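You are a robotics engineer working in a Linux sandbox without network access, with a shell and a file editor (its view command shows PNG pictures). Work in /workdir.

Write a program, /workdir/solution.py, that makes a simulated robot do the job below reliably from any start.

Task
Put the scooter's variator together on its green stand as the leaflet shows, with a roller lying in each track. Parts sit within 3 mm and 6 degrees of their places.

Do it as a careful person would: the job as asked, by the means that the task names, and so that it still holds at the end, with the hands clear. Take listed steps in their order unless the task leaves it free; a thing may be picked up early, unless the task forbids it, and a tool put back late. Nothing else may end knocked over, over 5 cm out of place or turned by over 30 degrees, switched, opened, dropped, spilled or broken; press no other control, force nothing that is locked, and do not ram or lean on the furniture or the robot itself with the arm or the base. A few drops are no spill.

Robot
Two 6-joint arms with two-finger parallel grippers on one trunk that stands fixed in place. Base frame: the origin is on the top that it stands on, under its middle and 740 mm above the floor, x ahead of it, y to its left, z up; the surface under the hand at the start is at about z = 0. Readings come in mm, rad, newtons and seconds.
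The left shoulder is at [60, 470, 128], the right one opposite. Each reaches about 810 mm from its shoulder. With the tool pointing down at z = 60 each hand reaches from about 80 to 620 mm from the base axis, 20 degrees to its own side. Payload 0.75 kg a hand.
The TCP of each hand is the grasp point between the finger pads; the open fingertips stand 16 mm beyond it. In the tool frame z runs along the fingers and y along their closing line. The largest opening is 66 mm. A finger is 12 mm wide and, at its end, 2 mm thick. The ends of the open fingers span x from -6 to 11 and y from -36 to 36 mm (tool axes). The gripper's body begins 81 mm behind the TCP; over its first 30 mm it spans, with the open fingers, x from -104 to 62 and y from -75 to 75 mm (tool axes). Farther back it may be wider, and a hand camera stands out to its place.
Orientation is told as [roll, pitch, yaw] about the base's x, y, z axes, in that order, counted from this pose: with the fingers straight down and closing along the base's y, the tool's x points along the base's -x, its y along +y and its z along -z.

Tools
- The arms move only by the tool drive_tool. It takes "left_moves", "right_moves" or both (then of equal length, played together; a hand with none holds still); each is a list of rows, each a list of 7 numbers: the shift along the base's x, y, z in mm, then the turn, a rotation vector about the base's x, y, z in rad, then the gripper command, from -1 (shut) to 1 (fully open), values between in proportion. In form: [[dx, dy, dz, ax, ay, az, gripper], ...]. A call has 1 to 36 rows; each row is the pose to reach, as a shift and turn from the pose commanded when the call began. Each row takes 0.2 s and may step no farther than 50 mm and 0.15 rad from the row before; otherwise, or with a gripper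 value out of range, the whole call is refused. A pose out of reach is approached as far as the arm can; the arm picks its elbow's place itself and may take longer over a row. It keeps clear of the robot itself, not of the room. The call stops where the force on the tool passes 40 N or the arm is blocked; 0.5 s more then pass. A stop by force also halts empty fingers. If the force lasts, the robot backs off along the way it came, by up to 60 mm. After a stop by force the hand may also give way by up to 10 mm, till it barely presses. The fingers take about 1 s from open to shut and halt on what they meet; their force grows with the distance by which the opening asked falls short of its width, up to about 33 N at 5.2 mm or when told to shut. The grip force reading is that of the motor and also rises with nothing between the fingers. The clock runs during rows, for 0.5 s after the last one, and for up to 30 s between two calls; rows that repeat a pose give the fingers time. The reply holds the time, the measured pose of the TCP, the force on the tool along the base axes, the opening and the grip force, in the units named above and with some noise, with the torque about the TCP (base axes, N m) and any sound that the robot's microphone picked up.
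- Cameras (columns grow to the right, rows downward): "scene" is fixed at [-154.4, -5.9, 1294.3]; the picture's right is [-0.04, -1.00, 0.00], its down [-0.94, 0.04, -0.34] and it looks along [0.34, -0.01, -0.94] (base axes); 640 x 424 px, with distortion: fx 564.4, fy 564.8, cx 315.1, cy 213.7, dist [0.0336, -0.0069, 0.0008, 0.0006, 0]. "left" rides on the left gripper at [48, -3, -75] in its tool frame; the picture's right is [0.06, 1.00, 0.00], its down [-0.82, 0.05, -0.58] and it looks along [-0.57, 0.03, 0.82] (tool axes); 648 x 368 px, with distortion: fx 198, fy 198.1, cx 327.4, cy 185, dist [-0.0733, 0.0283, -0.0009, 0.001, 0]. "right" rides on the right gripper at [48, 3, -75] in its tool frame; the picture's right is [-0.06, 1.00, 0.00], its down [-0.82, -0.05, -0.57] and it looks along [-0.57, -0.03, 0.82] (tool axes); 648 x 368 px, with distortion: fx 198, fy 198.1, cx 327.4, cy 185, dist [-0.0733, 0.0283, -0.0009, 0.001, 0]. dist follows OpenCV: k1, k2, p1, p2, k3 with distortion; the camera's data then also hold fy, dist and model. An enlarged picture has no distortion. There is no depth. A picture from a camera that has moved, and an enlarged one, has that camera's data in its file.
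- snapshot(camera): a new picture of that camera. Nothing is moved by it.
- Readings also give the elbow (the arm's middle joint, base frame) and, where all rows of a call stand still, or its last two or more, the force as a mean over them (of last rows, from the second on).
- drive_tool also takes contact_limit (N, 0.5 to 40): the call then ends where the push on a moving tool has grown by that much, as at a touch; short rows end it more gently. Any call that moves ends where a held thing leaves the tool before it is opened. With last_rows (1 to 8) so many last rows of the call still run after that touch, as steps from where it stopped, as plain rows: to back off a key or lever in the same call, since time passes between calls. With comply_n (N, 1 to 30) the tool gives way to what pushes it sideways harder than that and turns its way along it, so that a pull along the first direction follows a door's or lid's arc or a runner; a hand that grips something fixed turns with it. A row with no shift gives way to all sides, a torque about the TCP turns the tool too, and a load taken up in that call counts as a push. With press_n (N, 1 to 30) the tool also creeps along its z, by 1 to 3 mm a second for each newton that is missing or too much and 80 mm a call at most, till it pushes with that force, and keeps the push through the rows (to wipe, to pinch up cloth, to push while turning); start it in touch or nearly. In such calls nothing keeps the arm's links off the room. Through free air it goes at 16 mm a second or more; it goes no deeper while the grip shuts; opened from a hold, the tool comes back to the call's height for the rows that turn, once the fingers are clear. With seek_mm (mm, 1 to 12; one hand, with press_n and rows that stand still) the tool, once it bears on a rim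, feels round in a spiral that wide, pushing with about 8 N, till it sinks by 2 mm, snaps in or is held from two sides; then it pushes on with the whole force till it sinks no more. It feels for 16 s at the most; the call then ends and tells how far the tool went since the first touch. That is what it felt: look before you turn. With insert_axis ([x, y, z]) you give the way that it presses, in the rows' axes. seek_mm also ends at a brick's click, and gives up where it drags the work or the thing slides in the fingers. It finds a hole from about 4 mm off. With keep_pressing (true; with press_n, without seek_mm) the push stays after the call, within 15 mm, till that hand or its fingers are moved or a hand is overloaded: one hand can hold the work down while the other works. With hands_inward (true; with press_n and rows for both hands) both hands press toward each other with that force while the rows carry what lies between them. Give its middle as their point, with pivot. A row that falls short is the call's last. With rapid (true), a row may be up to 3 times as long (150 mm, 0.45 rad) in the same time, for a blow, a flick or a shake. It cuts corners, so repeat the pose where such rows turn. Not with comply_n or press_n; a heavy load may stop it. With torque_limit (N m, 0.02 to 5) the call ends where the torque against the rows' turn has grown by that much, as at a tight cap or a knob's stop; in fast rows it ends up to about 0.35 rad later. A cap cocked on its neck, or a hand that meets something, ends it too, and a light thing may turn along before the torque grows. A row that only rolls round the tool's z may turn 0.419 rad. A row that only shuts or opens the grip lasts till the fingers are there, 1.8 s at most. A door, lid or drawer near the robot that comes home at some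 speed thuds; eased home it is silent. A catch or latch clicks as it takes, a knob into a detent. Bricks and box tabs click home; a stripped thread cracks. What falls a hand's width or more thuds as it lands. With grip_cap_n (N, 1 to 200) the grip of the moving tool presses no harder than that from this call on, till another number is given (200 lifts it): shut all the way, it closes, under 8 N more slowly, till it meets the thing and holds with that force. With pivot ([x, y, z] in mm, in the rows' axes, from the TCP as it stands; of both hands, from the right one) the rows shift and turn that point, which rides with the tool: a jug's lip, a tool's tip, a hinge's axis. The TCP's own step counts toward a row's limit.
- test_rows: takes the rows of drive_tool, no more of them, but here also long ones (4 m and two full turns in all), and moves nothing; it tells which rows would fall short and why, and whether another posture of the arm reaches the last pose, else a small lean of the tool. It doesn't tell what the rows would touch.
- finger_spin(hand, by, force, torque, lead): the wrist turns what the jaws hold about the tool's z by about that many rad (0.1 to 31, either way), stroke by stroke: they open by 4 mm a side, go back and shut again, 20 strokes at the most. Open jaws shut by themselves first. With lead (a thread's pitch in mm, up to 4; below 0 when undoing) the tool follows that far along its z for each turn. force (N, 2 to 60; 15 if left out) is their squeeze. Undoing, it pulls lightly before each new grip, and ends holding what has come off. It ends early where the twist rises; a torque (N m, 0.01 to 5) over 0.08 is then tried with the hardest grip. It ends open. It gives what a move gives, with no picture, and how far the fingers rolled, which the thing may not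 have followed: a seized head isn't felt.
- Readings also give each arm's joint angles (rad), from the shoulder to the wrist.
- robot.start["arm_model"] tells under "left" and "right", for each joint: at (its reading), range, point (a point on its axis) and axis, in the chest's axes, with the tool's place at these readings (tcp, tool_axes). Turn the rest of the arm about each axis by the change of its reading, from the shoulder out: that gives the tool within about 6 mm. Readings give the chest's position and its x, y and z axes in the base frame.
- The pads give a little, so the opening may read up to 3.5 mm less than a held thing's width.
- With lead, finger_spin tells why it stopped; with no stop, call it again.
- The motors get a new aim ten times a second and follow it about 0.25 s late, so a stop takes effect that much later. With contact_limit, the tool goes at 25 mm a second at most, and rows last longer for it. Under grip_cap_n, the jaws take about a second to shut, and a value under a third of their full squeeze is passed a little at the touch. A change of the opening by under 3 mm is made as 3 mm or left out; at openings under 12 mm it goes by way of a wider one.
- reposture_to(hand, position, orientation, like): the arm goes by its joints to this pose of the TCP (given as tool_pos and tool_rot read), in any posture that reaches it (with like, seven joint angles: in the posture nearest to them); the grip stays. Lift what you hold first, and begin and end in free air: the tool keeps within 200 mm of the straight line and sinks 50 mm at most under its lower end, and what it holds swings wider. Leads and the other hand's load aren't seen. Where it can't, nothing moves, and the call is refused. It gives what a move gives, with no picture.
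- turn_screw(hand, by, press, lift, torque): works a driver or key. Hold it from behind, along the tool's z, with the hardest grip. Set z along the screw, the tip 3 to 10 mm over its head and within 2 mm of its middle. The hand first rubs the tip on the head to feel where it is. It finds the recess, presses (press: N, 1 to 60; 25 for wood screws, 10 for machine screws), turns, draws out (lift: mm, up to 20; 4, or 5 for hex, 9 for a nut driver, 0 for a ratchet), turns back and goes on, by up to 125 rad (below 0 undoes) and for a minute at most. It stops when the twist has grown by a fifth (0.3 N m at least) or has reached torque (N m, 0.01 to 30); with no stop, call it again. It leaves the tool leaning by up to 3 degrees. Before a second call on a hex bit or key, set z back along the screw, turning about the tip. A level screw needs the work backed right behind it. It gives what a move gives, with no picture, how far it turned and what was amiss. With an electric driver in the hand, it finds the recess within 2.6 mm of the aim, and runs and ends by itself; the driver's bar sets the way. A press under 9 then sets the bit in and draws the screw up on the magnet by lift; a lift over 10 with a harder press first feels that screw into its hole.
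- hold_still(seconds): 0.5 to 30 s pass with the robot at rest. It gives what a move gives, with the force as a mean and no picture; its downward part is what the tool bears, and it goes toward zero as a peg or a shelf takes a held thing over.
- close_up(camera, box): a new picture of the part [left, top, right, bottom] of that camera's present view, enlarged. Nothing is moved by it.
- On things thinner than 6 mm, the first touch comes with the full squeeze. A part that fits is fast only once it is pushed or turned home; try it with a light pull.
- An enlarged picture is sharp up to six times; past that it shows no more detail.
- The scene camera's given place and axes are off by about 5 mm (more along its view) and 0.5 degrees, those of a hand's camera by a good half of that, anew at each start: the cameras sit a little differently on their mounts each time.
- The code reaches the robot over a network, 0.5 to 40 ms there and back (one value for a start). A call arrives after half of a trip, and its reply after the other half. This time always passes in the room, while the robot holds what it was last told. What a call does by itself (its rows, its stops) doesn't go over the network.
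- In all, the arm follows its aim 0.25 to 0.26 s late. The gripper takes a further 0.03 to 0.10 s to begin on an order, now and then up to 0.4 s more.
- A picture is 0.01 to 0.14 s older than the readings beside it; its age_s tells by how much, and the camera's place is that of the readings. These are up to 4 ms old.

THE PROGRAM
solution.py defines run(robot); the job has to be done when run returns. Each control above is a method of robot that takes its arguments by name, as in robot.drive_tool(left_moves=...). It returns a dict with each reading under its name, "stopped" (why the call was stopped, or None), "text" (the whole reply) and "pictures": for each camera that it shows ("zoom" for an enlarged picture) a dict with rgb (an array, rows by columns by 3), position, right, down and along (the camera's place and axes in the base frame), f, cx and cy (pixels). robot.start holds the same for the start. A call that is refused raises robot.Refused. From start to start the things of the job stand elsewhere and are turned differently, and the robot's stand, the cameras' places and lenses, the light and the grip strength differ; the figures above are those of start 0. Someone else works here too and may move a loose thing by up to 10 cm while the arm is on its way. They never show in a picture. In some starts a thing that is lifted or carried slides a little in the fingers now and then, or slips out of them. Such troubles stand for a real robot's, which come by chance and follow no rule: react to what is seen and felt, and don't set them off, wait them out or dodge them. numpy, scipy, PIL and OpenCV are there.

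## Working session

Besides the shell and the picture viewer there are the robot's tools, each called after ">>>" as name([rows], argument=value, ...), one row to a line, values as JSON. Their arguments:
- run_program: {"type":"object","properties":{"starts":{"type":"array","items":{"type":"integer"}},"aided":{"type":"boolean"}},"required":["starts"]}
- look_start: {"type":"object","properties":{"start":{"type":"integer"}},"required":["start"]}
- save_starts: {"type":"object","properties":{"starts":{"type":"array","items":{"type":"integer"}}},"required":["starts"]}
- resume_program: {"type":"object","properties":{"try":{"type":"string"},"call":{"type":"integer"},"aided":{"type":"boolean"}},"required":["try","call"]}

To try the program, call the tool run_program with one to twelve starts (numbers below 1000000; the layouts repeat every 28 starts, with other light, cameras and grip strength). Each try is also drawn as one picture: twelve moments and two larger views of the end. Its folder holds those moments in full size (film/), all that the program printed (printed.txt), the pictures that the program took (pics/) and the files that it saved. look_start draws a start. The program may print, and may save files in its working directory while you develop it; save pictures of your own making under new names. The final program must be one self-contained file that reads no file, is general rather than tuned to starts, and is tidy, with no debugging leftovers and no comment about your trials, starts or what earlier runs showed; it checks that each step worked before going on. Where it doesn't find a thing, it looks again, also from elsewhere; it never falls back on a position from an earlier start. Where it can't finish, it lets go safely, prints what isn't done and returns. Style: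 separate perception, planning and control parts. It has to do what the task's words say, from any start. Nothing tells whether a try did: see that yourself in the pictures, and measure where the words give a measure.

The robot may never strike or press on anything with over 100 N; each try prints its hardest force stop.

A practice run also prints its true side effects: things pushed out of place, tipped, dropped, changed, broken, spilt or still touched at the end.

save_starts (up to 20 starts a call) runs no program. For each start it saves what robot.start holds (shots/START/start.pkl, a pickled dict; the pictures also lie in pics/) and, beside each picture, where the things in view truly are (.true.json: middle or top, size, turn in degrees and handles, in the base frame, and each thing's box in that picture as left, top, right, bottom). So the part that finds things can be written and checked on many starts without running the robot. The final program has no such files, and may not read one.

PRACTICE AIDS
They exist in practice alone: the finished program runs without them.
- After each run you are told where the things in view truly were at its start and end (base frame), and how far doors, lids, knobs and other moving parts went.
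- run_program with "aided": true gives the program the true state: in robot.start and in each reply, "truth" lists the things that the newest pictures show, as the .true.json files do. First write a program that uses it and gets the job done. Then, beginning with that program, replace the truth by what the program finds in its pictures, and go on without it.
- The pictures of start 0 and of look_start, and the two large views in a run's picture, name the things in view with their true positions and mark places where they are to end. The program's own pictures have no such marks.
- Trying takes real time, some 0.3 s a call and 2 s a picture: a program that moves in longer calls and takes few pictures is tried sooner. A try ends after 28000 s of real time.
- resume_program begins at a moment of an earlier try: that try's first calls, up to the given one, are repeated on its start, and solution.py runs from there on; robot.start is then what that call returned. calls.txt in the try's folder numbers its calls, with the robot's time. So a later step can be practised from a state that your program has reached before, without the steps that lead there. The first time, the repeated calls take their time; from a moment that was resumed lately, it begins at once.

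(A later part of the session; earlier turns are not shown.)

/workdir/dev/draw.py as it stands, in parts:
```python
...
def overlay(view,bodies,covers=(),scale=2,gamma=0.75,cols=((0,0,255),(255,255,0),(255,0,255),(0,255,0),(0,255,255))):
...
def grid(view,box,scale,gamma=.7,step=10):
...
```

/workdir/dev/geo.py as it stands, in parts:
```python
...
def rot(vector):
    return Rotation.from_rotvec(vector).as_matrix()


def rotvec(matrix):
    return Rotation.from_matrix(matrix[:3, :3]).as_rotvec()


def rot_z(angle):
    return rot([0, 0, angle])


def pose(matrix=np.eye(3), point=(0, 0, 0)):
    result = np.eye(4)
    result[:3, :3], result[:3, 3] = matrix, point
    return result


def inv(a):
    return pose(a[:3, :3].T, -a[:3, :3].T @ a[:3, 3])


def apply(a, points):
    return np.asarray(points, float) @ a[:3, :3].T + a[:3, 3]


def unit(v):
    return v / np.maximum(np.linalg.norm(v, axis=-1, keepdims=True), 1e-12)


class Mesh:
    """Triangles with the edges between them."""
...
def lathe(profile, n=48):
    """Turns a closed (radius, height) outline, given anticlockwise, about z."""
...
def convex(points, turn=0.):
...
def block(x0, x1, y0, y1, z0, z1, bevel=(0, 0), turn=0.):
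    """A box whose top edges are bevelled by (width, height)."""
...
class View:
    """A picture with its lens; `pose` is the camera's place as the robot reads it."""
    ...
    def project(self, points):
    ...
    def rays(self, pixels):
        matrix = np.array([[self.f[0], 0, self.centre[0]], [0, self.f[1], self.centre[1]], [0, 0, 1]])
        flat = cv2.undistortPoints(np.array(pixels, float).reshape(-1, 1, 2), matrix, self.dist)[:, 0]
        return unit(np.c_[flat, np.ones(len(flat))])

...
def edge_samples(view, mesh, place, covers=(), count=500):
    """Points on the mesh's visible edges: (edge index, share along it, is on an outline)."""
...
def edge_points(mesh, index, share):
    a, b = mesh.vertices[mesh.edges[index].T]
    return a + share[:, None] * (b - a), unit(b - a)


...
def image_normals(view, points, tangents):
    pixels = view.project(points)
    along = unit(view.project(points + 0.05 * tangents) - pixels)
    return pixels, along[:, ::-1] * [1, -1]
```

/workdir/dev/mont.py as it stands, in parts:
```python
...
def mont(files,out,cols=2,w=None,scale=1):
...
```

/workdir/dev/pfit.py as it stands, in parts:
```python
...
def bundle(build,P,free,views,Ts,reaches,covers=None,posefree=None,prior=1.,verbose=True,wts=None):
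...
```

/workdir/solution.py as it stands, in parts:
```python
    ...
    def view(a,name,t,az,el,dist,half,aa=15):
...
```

View /tmp/a.png

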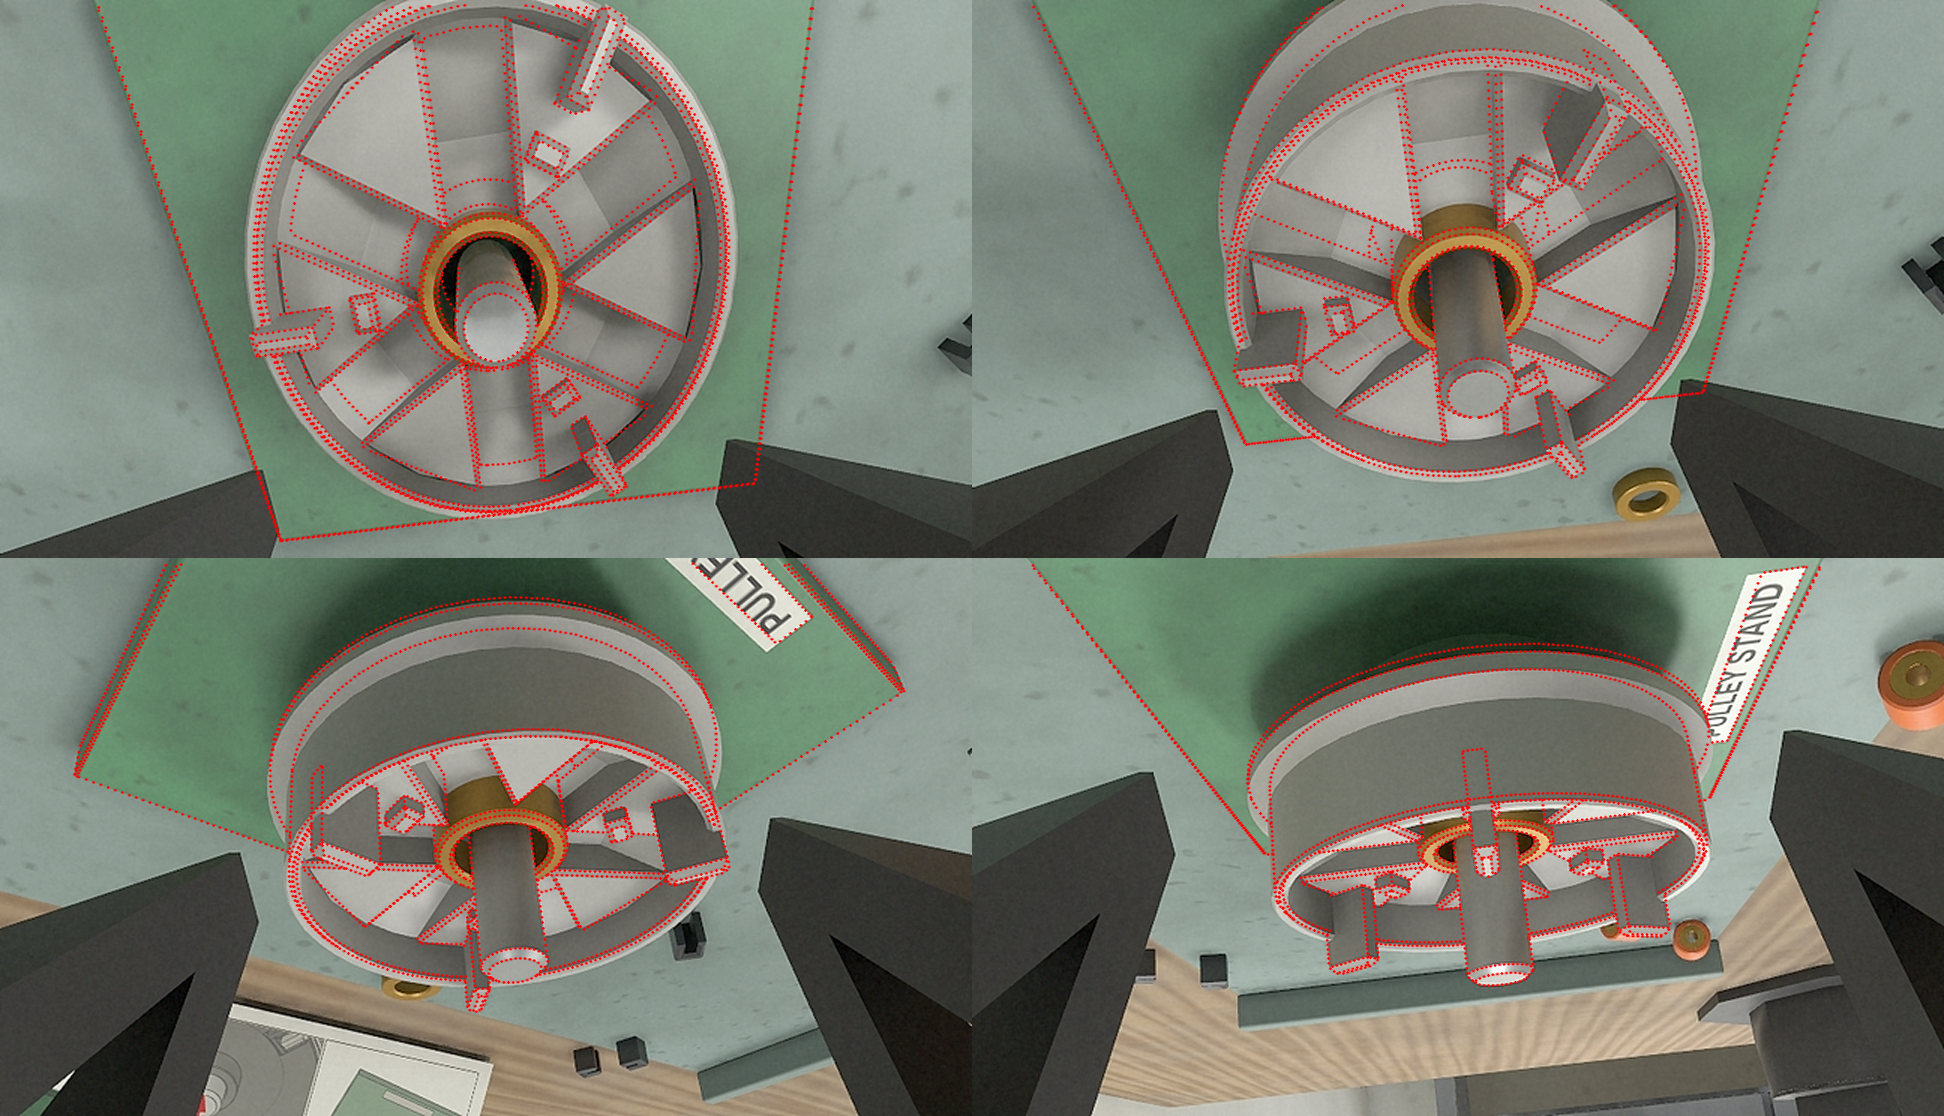

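```bash
cd /workdir; cat >> dev/geo.py <<'E'


def direction_maps(view, step):
    """How clearly an edge of each of eight directions runs near each cell of a coarser grid."""
    dx, dy = (cv2.Sobel(view.smooth, cv2.CV_32F, *d) / 8 for d in ((1, 0), (0, 1)))
    xx, yy, xy = (dx * dx).sum(2), (dy * dy).sum(2), (dx * dy).sum(2)
    strength = np.clip((np.sqrt(xx + yy) - 1.2) / 5, 0, 1)
    norm = np.hypot(xx - yy, 2 * xy) + 1e-6
    maps = []
    for angle in np.arange(8) * np.pi / 4:
        agreement = np.maximum(((xx - yy) * np.cos(angle) + 2 * xy * np.sin(angle)) / norm, 0) ** 2
        spread = cv2.dilate((strength * agreement).astype(np.float32), np.ones((step + 1, step + 1), np.uint8))
        maps.append(cv2.GaussianBlur(spread, (0, 0), step / 2)[::step, ::step])
    return maps


def best_shift(maps, pixels, normals, step, radius):
    """The shift in the picture that lays the samples best on edges of their direction, with its score."""
    n = int(radius // step)
    cells = np.round(pixels / step).astype(int)
    bins = np.round(np.arctan2(normals[:, 1], normals[:, 0]) * 8 / np.pi).astype(int) % 8
    total = np.zeros((2 * n + 1, 2 * n + 1), np.float32)
    height, width = maps[0].shape
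    for (x, y), b in zip(cells, bins):
        x0, x1, y0, y1 = max(x - n, 0), min(x + n + 1, width), max(y - n, 0), min(y + n + 1, height)
        if x0 < x1 and y0 < y1:
            total[y0 - y + n:y1 - y + n, x0 - x + n:x1 - x + n] += maps[b][y0:y1, x0:x1]
    y, x = np.unravel_index(total.argmax(), total.shape)
    return np.array([x - n, y - n]) * step, total.max() / max(len(cells), 1)
E
cat >> dev/pfit.py <<'E'
def coarse(view,mesh,T,centre,radius=80,rolls=np.radians([-6,-3,0,3,6]),scales=(.94,1,1.06),covers=(),step=3):
    maps=direction_maps(view,step)
    i,s,o=edge_samples(view,mesh,T,covers,300)
    X,t=edge_points(mesh,i,s); best=(-1,)
    c=apply(T,centre); d=unit(c)
    for a in rolls:
        for k in scales:
            T2=pose(rot(d*a),c*(k-1))@T
            u,n=image_normals(view,apply(T2,X),t@T2[:3,:3].T)
            sh,sc=best_shift(maps,u,n,step,radius)
            if sc>best[0]: best=(sc,T2,sh)
    d2=view.rays([view.project(c)+best[2]])[0]
    return pose(rot(np.cross(d,d2)))@best[1],best[0]
E
cat > dev/pmodel.py <<'E'
from geo import *
def pulley(**k):
    p=type('P',(),k)
    s=[block(-p.sx,p.sx,-p.sy,p.sy,9,p.sz,(p.sb,p.sb))]
    s.append(lathe([(20,28),(p.fr,p.fz0),(p.fr,p.fz),(p.ro,p.fz2),(p.ro,p.rz-p.rco),(p.ro-p.rco,p.rz),(p.ri+p.rc,p.rz),(p.ri,p.rz-p.rch),(p.ri,37),(20,37)]))
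    s.append(lathe([(p.bi,30),(p.bo,30),(p.bo,p.bz-p.bc),(p.bo-p.bc,p.bz),(p.bi+p.bci,p.bz),(p.bi,p.bz-p.bci)]))
    s.append(lathe([(0,15),(p.sr,15),(p.sr,p.st-p.sch),(p.sr-p.sc,p.st),(0,p.st)]))
    for a in np.radians([30,150,270]):
        s.append(block(p.g0,p.g1,-p.gw,p.gw,p.wz-1,p.gz,(p.gbw,p.gbh),a))
        s.append(block(p.t0,p.t1,-p.tw,p.tw,p.wz-1,p.tz,(p.tbw,p.tbh),a))
    t=np.tan(np.pi/6)
    for a in np.radians(np.arange(30,360,60)):
        pts=[]
        for hw,z in ((p.hw,37),(p.hw,p.wz-p.wch),(p.hw+p.wc,p.wz)):
            pts+=[[2*hw,0,z],[p.wr,(p.wr-2*hw)*t,z],[p.wr,-(p.wr-2*hw)*t,z]]
        s.append(convex(pts+[[44.5,0,37],[44.5,0,p.wz]],a))
        s.append(convex([[x,y,z] for y in (-8.5,8.5) for x,z in ((10,36),(10,p.z0),(p.k1,p.z1),(p.k1,36))],a+np.pi/6))
        s.append(convex([[x,y,z] for y in (-8.5,8.5) for x,z in ((44.5,36),(44.5,p.z2),(p.k1,p.z1),(p.k1,36))],a+np.pi/6))
    s.append(block(p.lx0,p.lx1,-p.ly,p.ly,p.sz-1,p.sz+.15))
    return Mesh(s)
E
cat > /tmp/a.py <<'E'
import sys; sys.path.insert(0,'dev')
import pickle,json
from draw import *; from pmodel import *; from mont import mont; from pfit import *
log=pickle.load(open('runs/005_start0/log.pkl','rb'))
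P,Ts=pickle.load(open('/tmp/P.pkl','rb'))
P.update(fz0=37,fz=40,fz2=43,fr=51,ro=47.3,ri=44.3,rco=.4,rc=.8,rch=.8,rz=63.5,sch=1.5,wch=.8,lx0=-66.8,lx1=-56.5,z0=41,z1=43,z2=51,k1=28,wr=42.6)
m=pulley(**P)
ks=[0,1,2,5,3,4,6,7,8,14,15]
V=[View(log[k][3]['pictures']['zoom']) for k in ks]
for k,v in list(zip(ks,V))[4:]:
    T=inv(v.pose)@pose(rot([-.02,0,.055]) if k<10 else np.eye(3),[325,-80,0])
    T,sc=coarse(v,m,T,[0,0,55],radius=150); print(k,sc)
    _,(T,)=bundle(pulley,P,[],[v],[T],[12,12,8,8,8,5,5,5,3,3]); Ts.append(T)
P,Ts=bundle(pulley,P,'sz bz rz ro ri fz0 fz fz2 wz fr lx0 lx1 ly bo bi gz g0 g1 gw t0 t1 tw tz hw wr sr'.split(),V,Ts,[5]*5+[3]*5)
m=pulley(**P)
mont([overlay(v,[(m,t)],scale=1.5) for v,t in list(zip(V,Ts))[3:9]],'/tmp/a.png',2)
pickle.dump((P,Ts,ks),open('/tmp/P2.pkl','wb'))
E
time python3 /tmp/a.py
```

```text
3 0.73445797
res [0.74]
{}
4 0.64127046
res [1.01]
{}
6 0.61235064
res [1.]
{}
7 0.57641214
res [1.]
{}
8 0.51847035
res [1.4]
{}
14 0.7551854
res [0.85]
{}
15 0.71417516
res [0.86]
{}
res [0.53 0.37 0.32 0.22 0.43 0.41 0.65 0.58 0.99 0.39 0.38]
{'sz': 18.77, 'bz': 54.76, 'rz': 64.77, 'ro': 47.09, 'ri': 43.99, 'fz0': 38.28, 'fz': 41.82, 'fz2': 44.81, 'wz': 53.47, 'fr': 51.18, 'lx0': -66.8, 'lx1': -55.7, 'ly': 35.09, 'bo': 14.97, 'bi': 10.91, 'gz': 73.04, 'g0': 34.08, 'g1': 46.16, 'gw': 1.98, 't0': 24.09, 't1': 28.86, 'tw': 3.49, 'tz': 57.75, 'hw': 7.53, 'wr': 41.53, 'sr': 7.05}
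real	0m14.682s
user	0m22.134s
sys	0m0.242s
```

View /tmp/a.png

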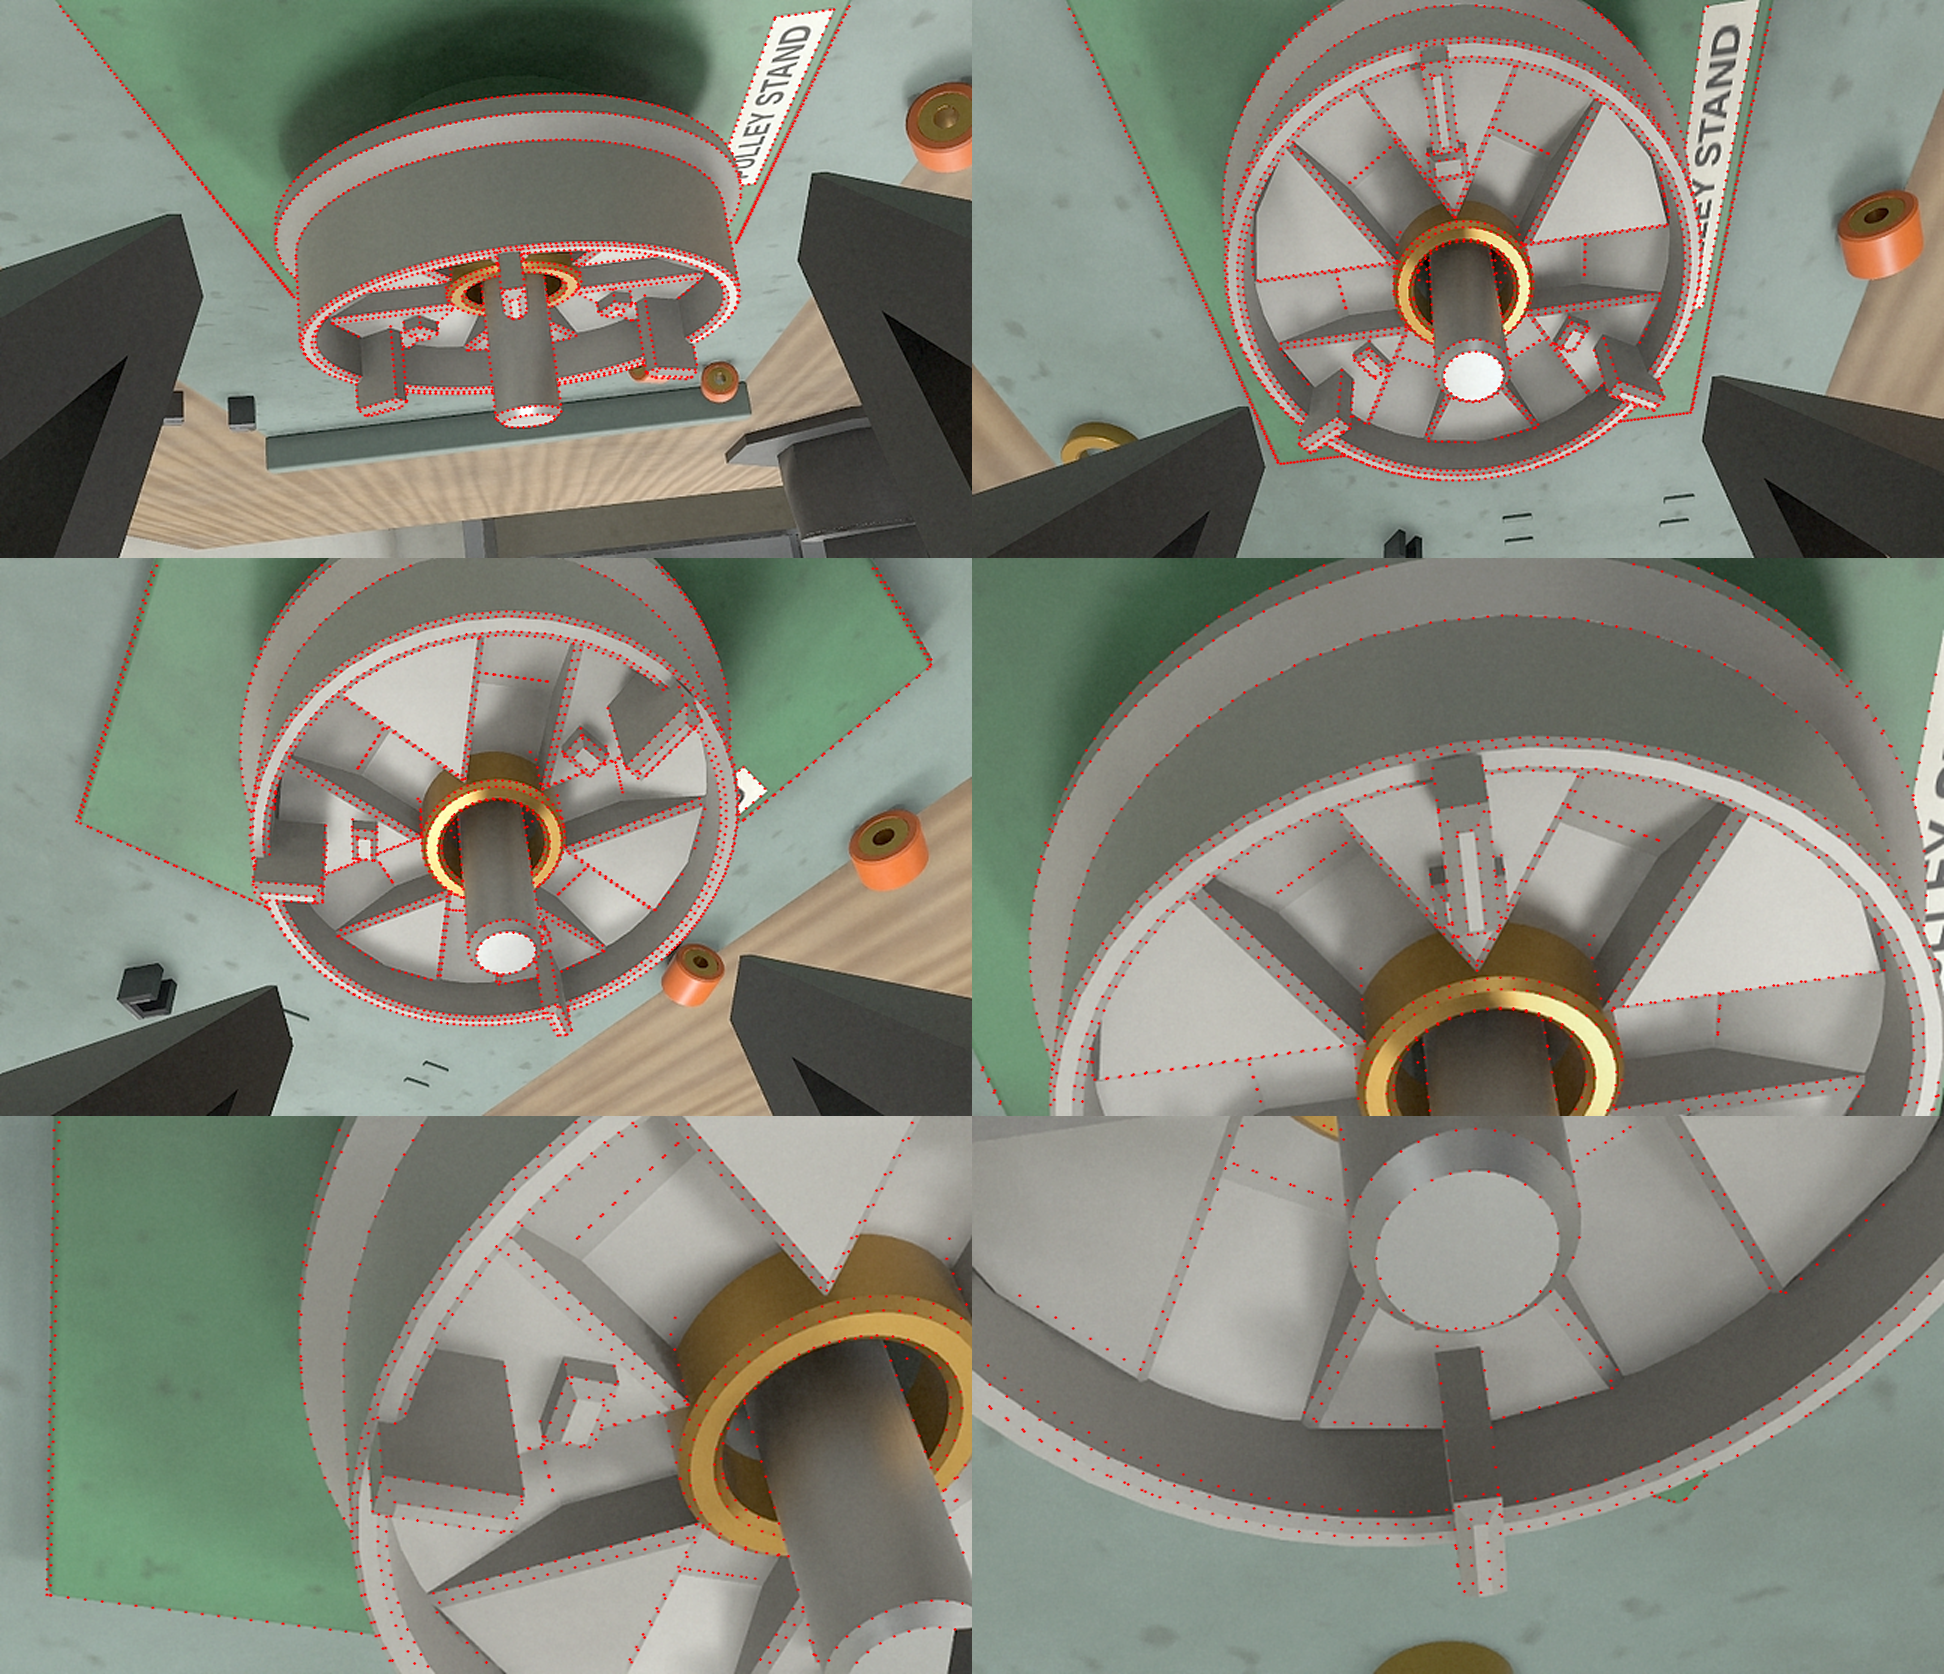

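```bash
cd /workdir; sed -i 's/for y in (-8.5,8.5)/for y in (-p.hw+.02,p.hw-.02)/' dev/pmodel.py; cat > /tmp/a.py <<'E'
import sys; sys.path.insert(0,'dev')
import pickle,json
from draw import *; from pmodel import *; from mont import mont; from pfit import *
log=pickle.load(open('runs/005_start0/log.pkl','rb'))
P,Ts,ks=pickle.load(open('/tmp/P2.pkl','rb'))
V=[View(log[k][3]['pictures']['zoom']) for k in ks]
P.update(z0=43,z1=45,z2=53,k1=28,wr=42.6,rc=1.5,rch=1.5,rco=.5,sb=.8,bc=.6,bci=1.5,gbw=1.2,gbh=1.2,tbw=1.2,tbh=1.2,sch=1.5,sc=1.5,wc=1,wch=1)
P,Ts=bundle(pulley,P,'z0 z1 z2 k1 rc rch bci bz'.split(),V,Ts,[8]*3+[5]*3)
P,Ts=bundle(pulley,P,[k for k in P if k not in ('sx','sy','st','k0','k2')],V,Ts,[4]*5+[3]*6)
m=pulley(**P)
mont([overlay(v,[(m,t)],scale=1.5) for v,t in [(V[i],Ts[i]) for i in (0,7,6,10)]],'/tmp/a.png',2)
pickle.dump((P,Ts,ks),open('/tmp/P3.pkl','wb'))
np.set_printoptions(precision=2,suppress=True)
for k,v,T in zip(ks,V,Ts):
    C=pose(point=[325,-80,0])@inv(T)
    print(k,log[k][1]['right_joint angles' if k<10 else 'left_joint angles'],C[:3,3]-v.pose[:3,3],np.degrees(rotvec(C@inv(v.pose))))
E
time python3 /tmp/a.py
```

```text
res [0.38 0.25 0.32 0.24 0.28 0.28 0.49 0.59 0.53 0.3  0.31]
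{'z0': 44.38, 'z1': 44.63, 'z2': 52.47, 'k1': 27.2, 'rc': 0.87, 'rch': 1.24, 'bci': 0.84, 'bz': 54.52}
res [0.14 0.1  0.14 0.11 0.1  0.14 0.12 0.15 0.12 0.1  0.15]
{'sz': 18.51, 'fr': 51.33, 'fz': 41.81, 'fz2': 44.89, 'ro': 47.28, 'ri': 44.01, 'rz': 64.96, 'rc': 1.01, 'wz': 53.89, 'bo': 15.11, 'bi': 10.83, 'bz': 54.87, 'bc': 1.01, 'bci': 1.01, 'sr': 7.06, 'sc': 1.53, 'g0': 34.16, 'g1': 46.28, 'gw': 2.04, 'gz': 73.04, 'gbw': 1.4, 'gbh': 1.48, 't0': 24.08, 't1': 29.0, 'tw': 3.55, 'tz': 57.91, 'tbw': 1.23, 'tbh': 1.22, 'hw': 7.42, 'wc': 1.21, 'wr': 40.83, 'k1': 27.3, 'z0': 44.84, 'z1': 44.85, 'z2': 52.91, 'lx0': -67.0, 'lx1': -55.87, 'ly': 35.18, 'sb': 0.03, 'fz0': 38.26, 'rco': 0.6, 'rch': 1.05, 'sch': 1.51, 'wch': 1.23}
0 [0.934, 0.436, 0.0, 1.288, 0.005, 1.408, 0.935] [ 1.12 -0.75 -1.69] [ 0.84  0.46 -3.51]
1 [1.127, 0.272, 0.0, 1.609, -0.344, 1.127, 1.246] [ 1.5  -0.6  -1.04] [ 2.05  0.5  -3.15]
2 [1.056, -0.044, 0.0, 2.11, -0.209, 0.569, 0.4] [ 0.65  1.2  -0.49] [ 1.66  1.88 -2.85]
5 [0.525, 0.031, 0.0, 2.159, 0.901, 0.808, -1.649] [-1.2   1.51 -0.04] [-0.16  2.24 -2.82]
3 [0.878, 0.264, 0.0, 1.59, 0.208, 1.11, -0.775] [-1.29  1.47 -1.55] [ 0.18  1.2  -3.43]
4 [0.749, 0.428, 0.0, 1.384, 0.447, 1.395, -1.702] [-2.61  1.18 -1.03] [-1.05  1.05 -3.04]
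6 [0.796, 0.178, 0.0, 1.763, 0.312, 0.984, -0.915] [-1.38  1.85 -1.35] [ 0.16  1.4  -3.34]
7 [1.051, 0.101, 0.0, 1.899, -0.365, 0.826, 0.902] [ 1.03  0.52 -1.13] [ 1.92  1.01 -3.13]
8 [1.051, 0.19, 0.0, 1.784, -0.367, 0.737, 0.745] [ 1.03  0.72 -0.49] [ 2.11  1.39 -2.91]
14 [1.038, 0.693, 0.0, 0.918, 0.204, 1.241, -0.565] [ 2.51 -2.53 -1.9 ] [ 0.73  0.18 -1.67]
15 [0.963, 0.962, 0.0, 0.496, 0.377, 1.574, -1.107] [-0.35 -1.95 -1.95] [ 0.41  0.49 -1.91]
real	0m21.085s
user	0m27.684s
sys	0m0.160s
```

View /tmp/a.png

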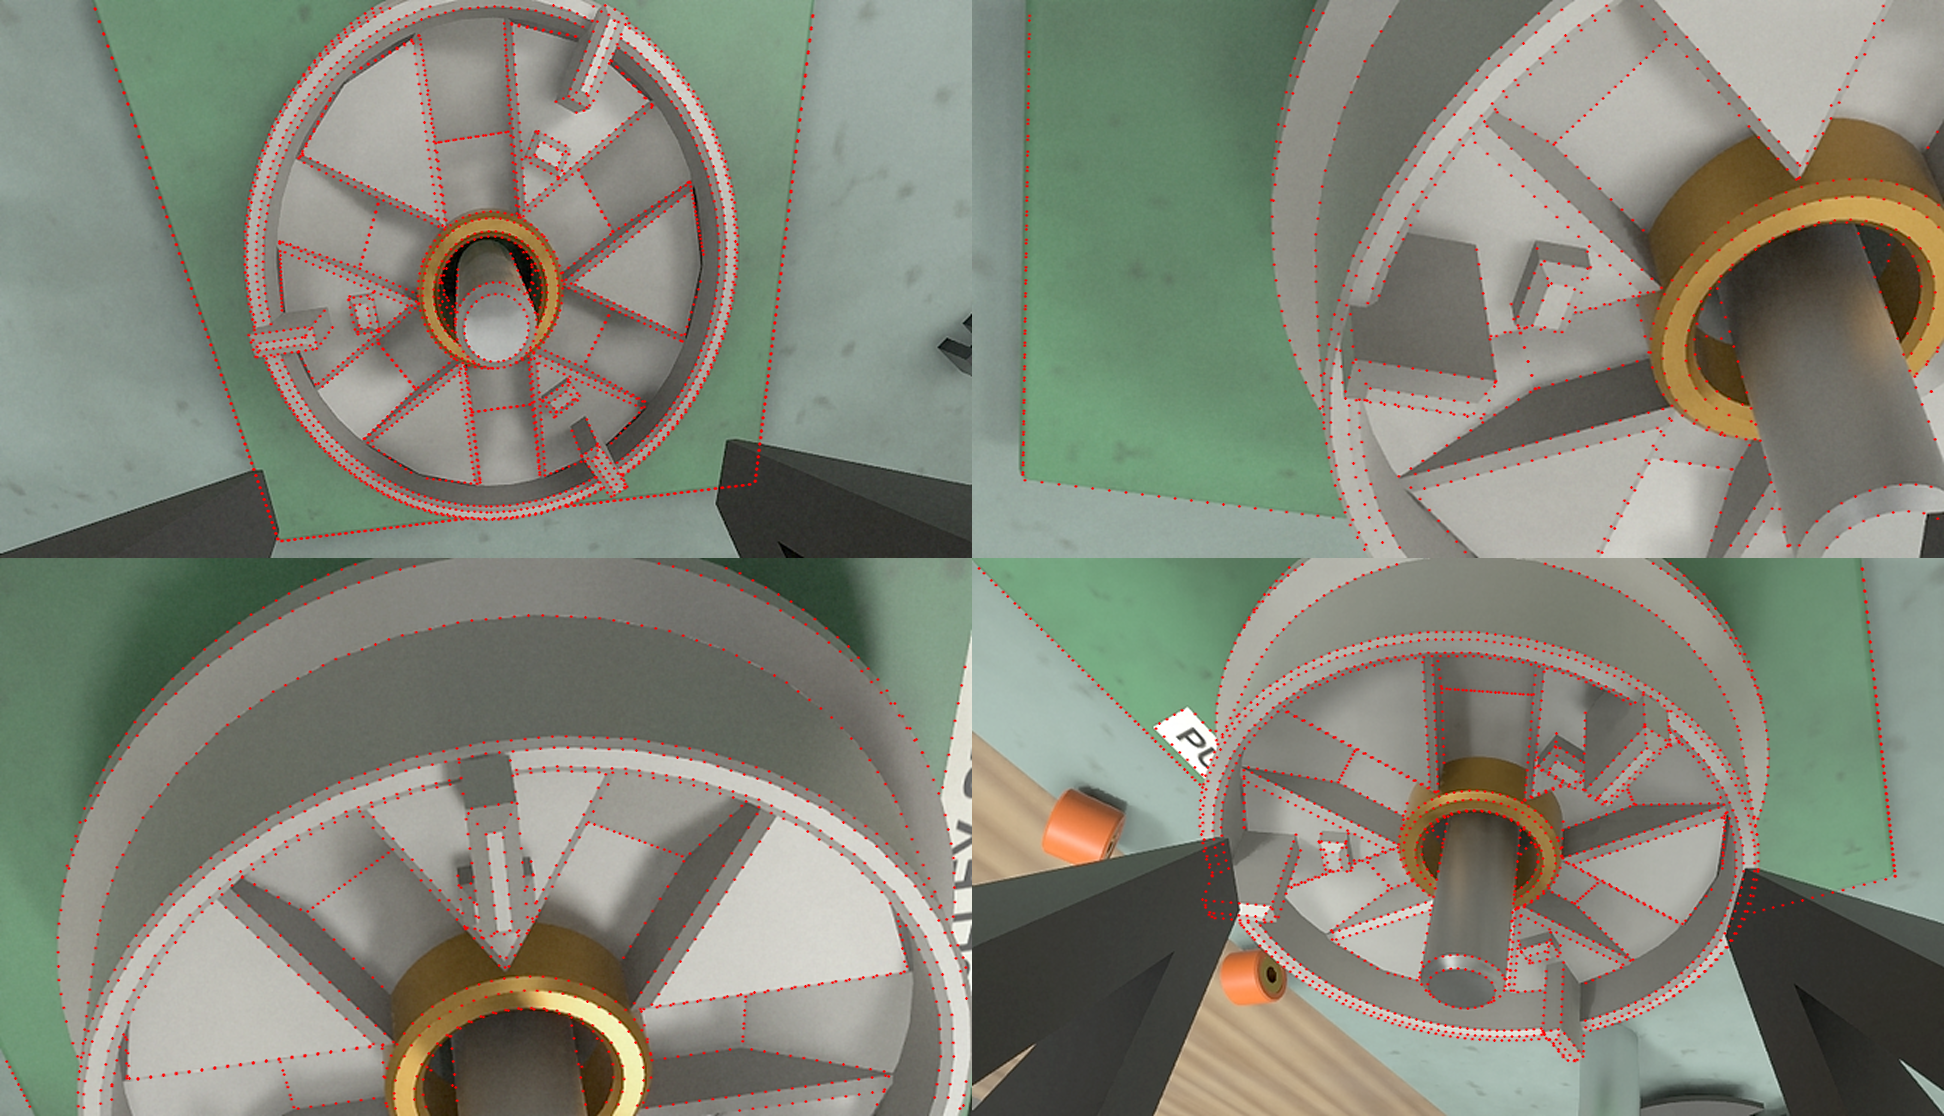

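```bash
cd /workdir; cat >> dev/pmodel.py <<'E'
def tube(ro,ri,h,co,ci,cob=None,cib=None):
    cob=co if cob is None else cob; cib=ci if cib is None else cib
    h=h/2
    return lathe([(ri+cib,-h),(ro-cob,-h),(ro,cob-h),(ro,h-co),(ro-co,h),(ri+ci,h),(ri,h-ci),(ri,cib-h)])
def ring(**k): return Mesh([tube(**k)])
def roller(ro,h,co,rc,ri,hc): return Mesh([tube(ro,rc,h,co,.01),tube(rc,ri,h+2*hc,.01,.01)])
def slide(L,W,H,leg,back,bw,bh,lw,lh,ov):
    return Mesh([block(-L/2,-L/2+back,-W/2,W/2,-H/2,H/2,(bw,bh))]+[block(-L/2+back-ov,L/2,y,y+leg,-H/2,H/2,(lw,lh)) for y in (-W/2,W/2-leg)])
def plate(R,t,rh,h,ri,co,ci,nw,rn):
    s=[lathe([(ri,0),(rn,0),(rn,t),(rh,t),(rh,h-co),(rh-co,h),(ri+ci,h),(ri,h-ci)])]
    for a in np.radians([30,150,270]):
        pts=[]
        for r in (R,rn):
            b=np.arcsin(nw/r); ang=np.linspace(b,2*np.pi/3-b,21 if r==R else 2)
            pts+=[[r*np.cos(x),r*np.sin(x),z] for x in ang for z in (0.02,t-.02)]
        s.append(sector(R,rn-.3,nw,t,a))
    return Mesh(s)
def sector(R,rn,nw,t,a,n=20):
    V=[]
    for r,z in ((rn,0),(R,0),(R,t),(rn,t)):
        b=np.arcsin(nw/r); ang=a+np.linspace(b,2*np.pi/3-b,n+1)
        V+=[[r*np.cos(x),r*np.sin(x),z] for x in ang]
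    F=[]; N=n+1
    for i in range(4):
        j=(i+1)%4
        for k in range(n): F+=[[i*N+k,i*N+k+1,j*N+k+1],[i*N+k,j*N+k+1,j*N+k]]
    F+=[[0,N,2*N],[0,2*N,3*N],[n,2*N+n,N+n],[n,3*N+n,2*N+n]]
    return np.array(V),np.array(F)
E
cat > /tmp/a.py <<'E'
import sys; sys.path.insert(0,'dev')
import pickle,json
from draw import *; from pmodel import *; from mont import mont; from pfit import *
log=pickle.load(open('runs/005_start0/log.pkl','rb')); log4=pickle.load(open('runs/004_start0/log.pkl','rb'))
Z=lambda k:(View(log[k][3]['pictures']['zoom']),k<14)
Z4=lambda k:(View(log4[k]['pictures']['zoom']),k<8)
ims=[]
def do(build,P,free,VS,W):
    V=[v for v,_ in VS]; Ts=[]; m=build(**P)
    for v,right in VS:
        c=v.pose[:3,3]; C=pose(rot(np.radians([1.5,1,-3.2] if right else [.5,.3,-1.8]))@v.pose[:3,:3],c)
        T,sc=coarse(v,m,inv(C)@W,[0,0,0],radius=120,rolls=np.radians([-2,0,2]),scales=(.97,1,1.03)); print(sc)
        Ts.append(T)
    P,Ts=bundle(build,P,[],V,Ts,[8,8,8,6,6,6],verbose=False)
    P,Ts=bundle(build,P,free,V,Ts,[8]*3+[5]*5+[3]*6)
    m=build(**P)
    for v,T in zip(V,Ts):
        print((v.pose@T)[:3,3].round(1))
        ims.append(overlay(v,[(m,T)],scale=1,gamma=.55))
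do(ring,dict(ro=10.5,ri=7.3,h=38,co=.8,ci=.8),['ri','co','ci','ro'],[Z(11)],pose(point=[300,-215,28]))
do(ring,dict(ro=12.5,ri=7.3,h=8,co=.5,ci=1),['ri','co','ci','h'],[Z(13)],pose(point=[453,-13,13]))
do(roller,dict(ro=9,h=14,co=.8,rc=5.5,ri=2.2,hc=.05),['h','co','rc','ri'],[Z(12)],pose(rot_z(np.radians(79))@rot([np.pi/2,0,0]),[210,-126,18]))
do(plate,dict(R=42.5,t=3,rh=12,h=11,ri=7.3,co=.5,ci=1,nw=6.2,rn=28.5),'t rh h ri co ci nw rn'.split(),[Z(9),Z(10),Z4(7)],pose(point=[310,-295,17]))
do(slide,dict(L=12,W=11,H=15,leg=3.1,back=4,bw=1.2,bh=1.2,lw=1.2,lh=1.2,ov=1.5),'L W leg back bw bh lw lh'.split(),[Z(16),Z(17),Z4(9),Z4(11),Z4(13),Z4(15)],pose(rot_z(np.radians(-132)),[363,54,16.5]))
mont(ims,'/tmp/a.png',3)
E
time python3 /tmp/a.py
```

```text
0.8396033
res [0.09]
{'ri': 7.23, 'co': 0.82, 'ci': 0.83, 'ro': 10.5}
[ 298.2 -213.7   30. ]
0.875372
res [0.09]
{'ri': 7.26, 'co': 0.4, 'ci': 0.81, 'h': 8.03}
[451.  -12.5  14.7]
0.899676
res [0.19]
{'h': 14.07, 'co': 0.72, 'rc': 6.34, 'ri': 3.28}
[ 208.4 -127.7   19.1]
0.61727244
0.62748474
0.5888392
res [0.14 0.16 0.29]
{'t': 2.43, 'rh': 11.37, 'h': 10.46, 'ri': 7.37, 'co': 0.04, 'ci': 0.01, 'nw': 6.35, 'rn': 28.18}
[ 309.1 -290.8   20. ]
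[ 307.6 -295.9   19.3]
[ 309.4 -293.9   20.2]
0.6250817
0.6706224
0.66853964
0.5367573
0.70300204
0.78483164
res [0.14 0.17 0.1  0.11 0.12 0.1 ]
{'L': 12.27, 'W': 11.29, 'leg': 3.24, 'back': 4.34, 'bw': 1.24, 'bh': 1.25, 'lw': 1.24, 'lh': 1.27}
[353.8  51.3  18.2]
[366.8  57.   16.5]
[358.3  50.5  18.6]
[358.8  47.3  18.7]
[361.9  53.9  18.9]
[366.2  51.9  18.8]
real	0m7.036s
user	0m12.387s
sys	0m0.292s
```

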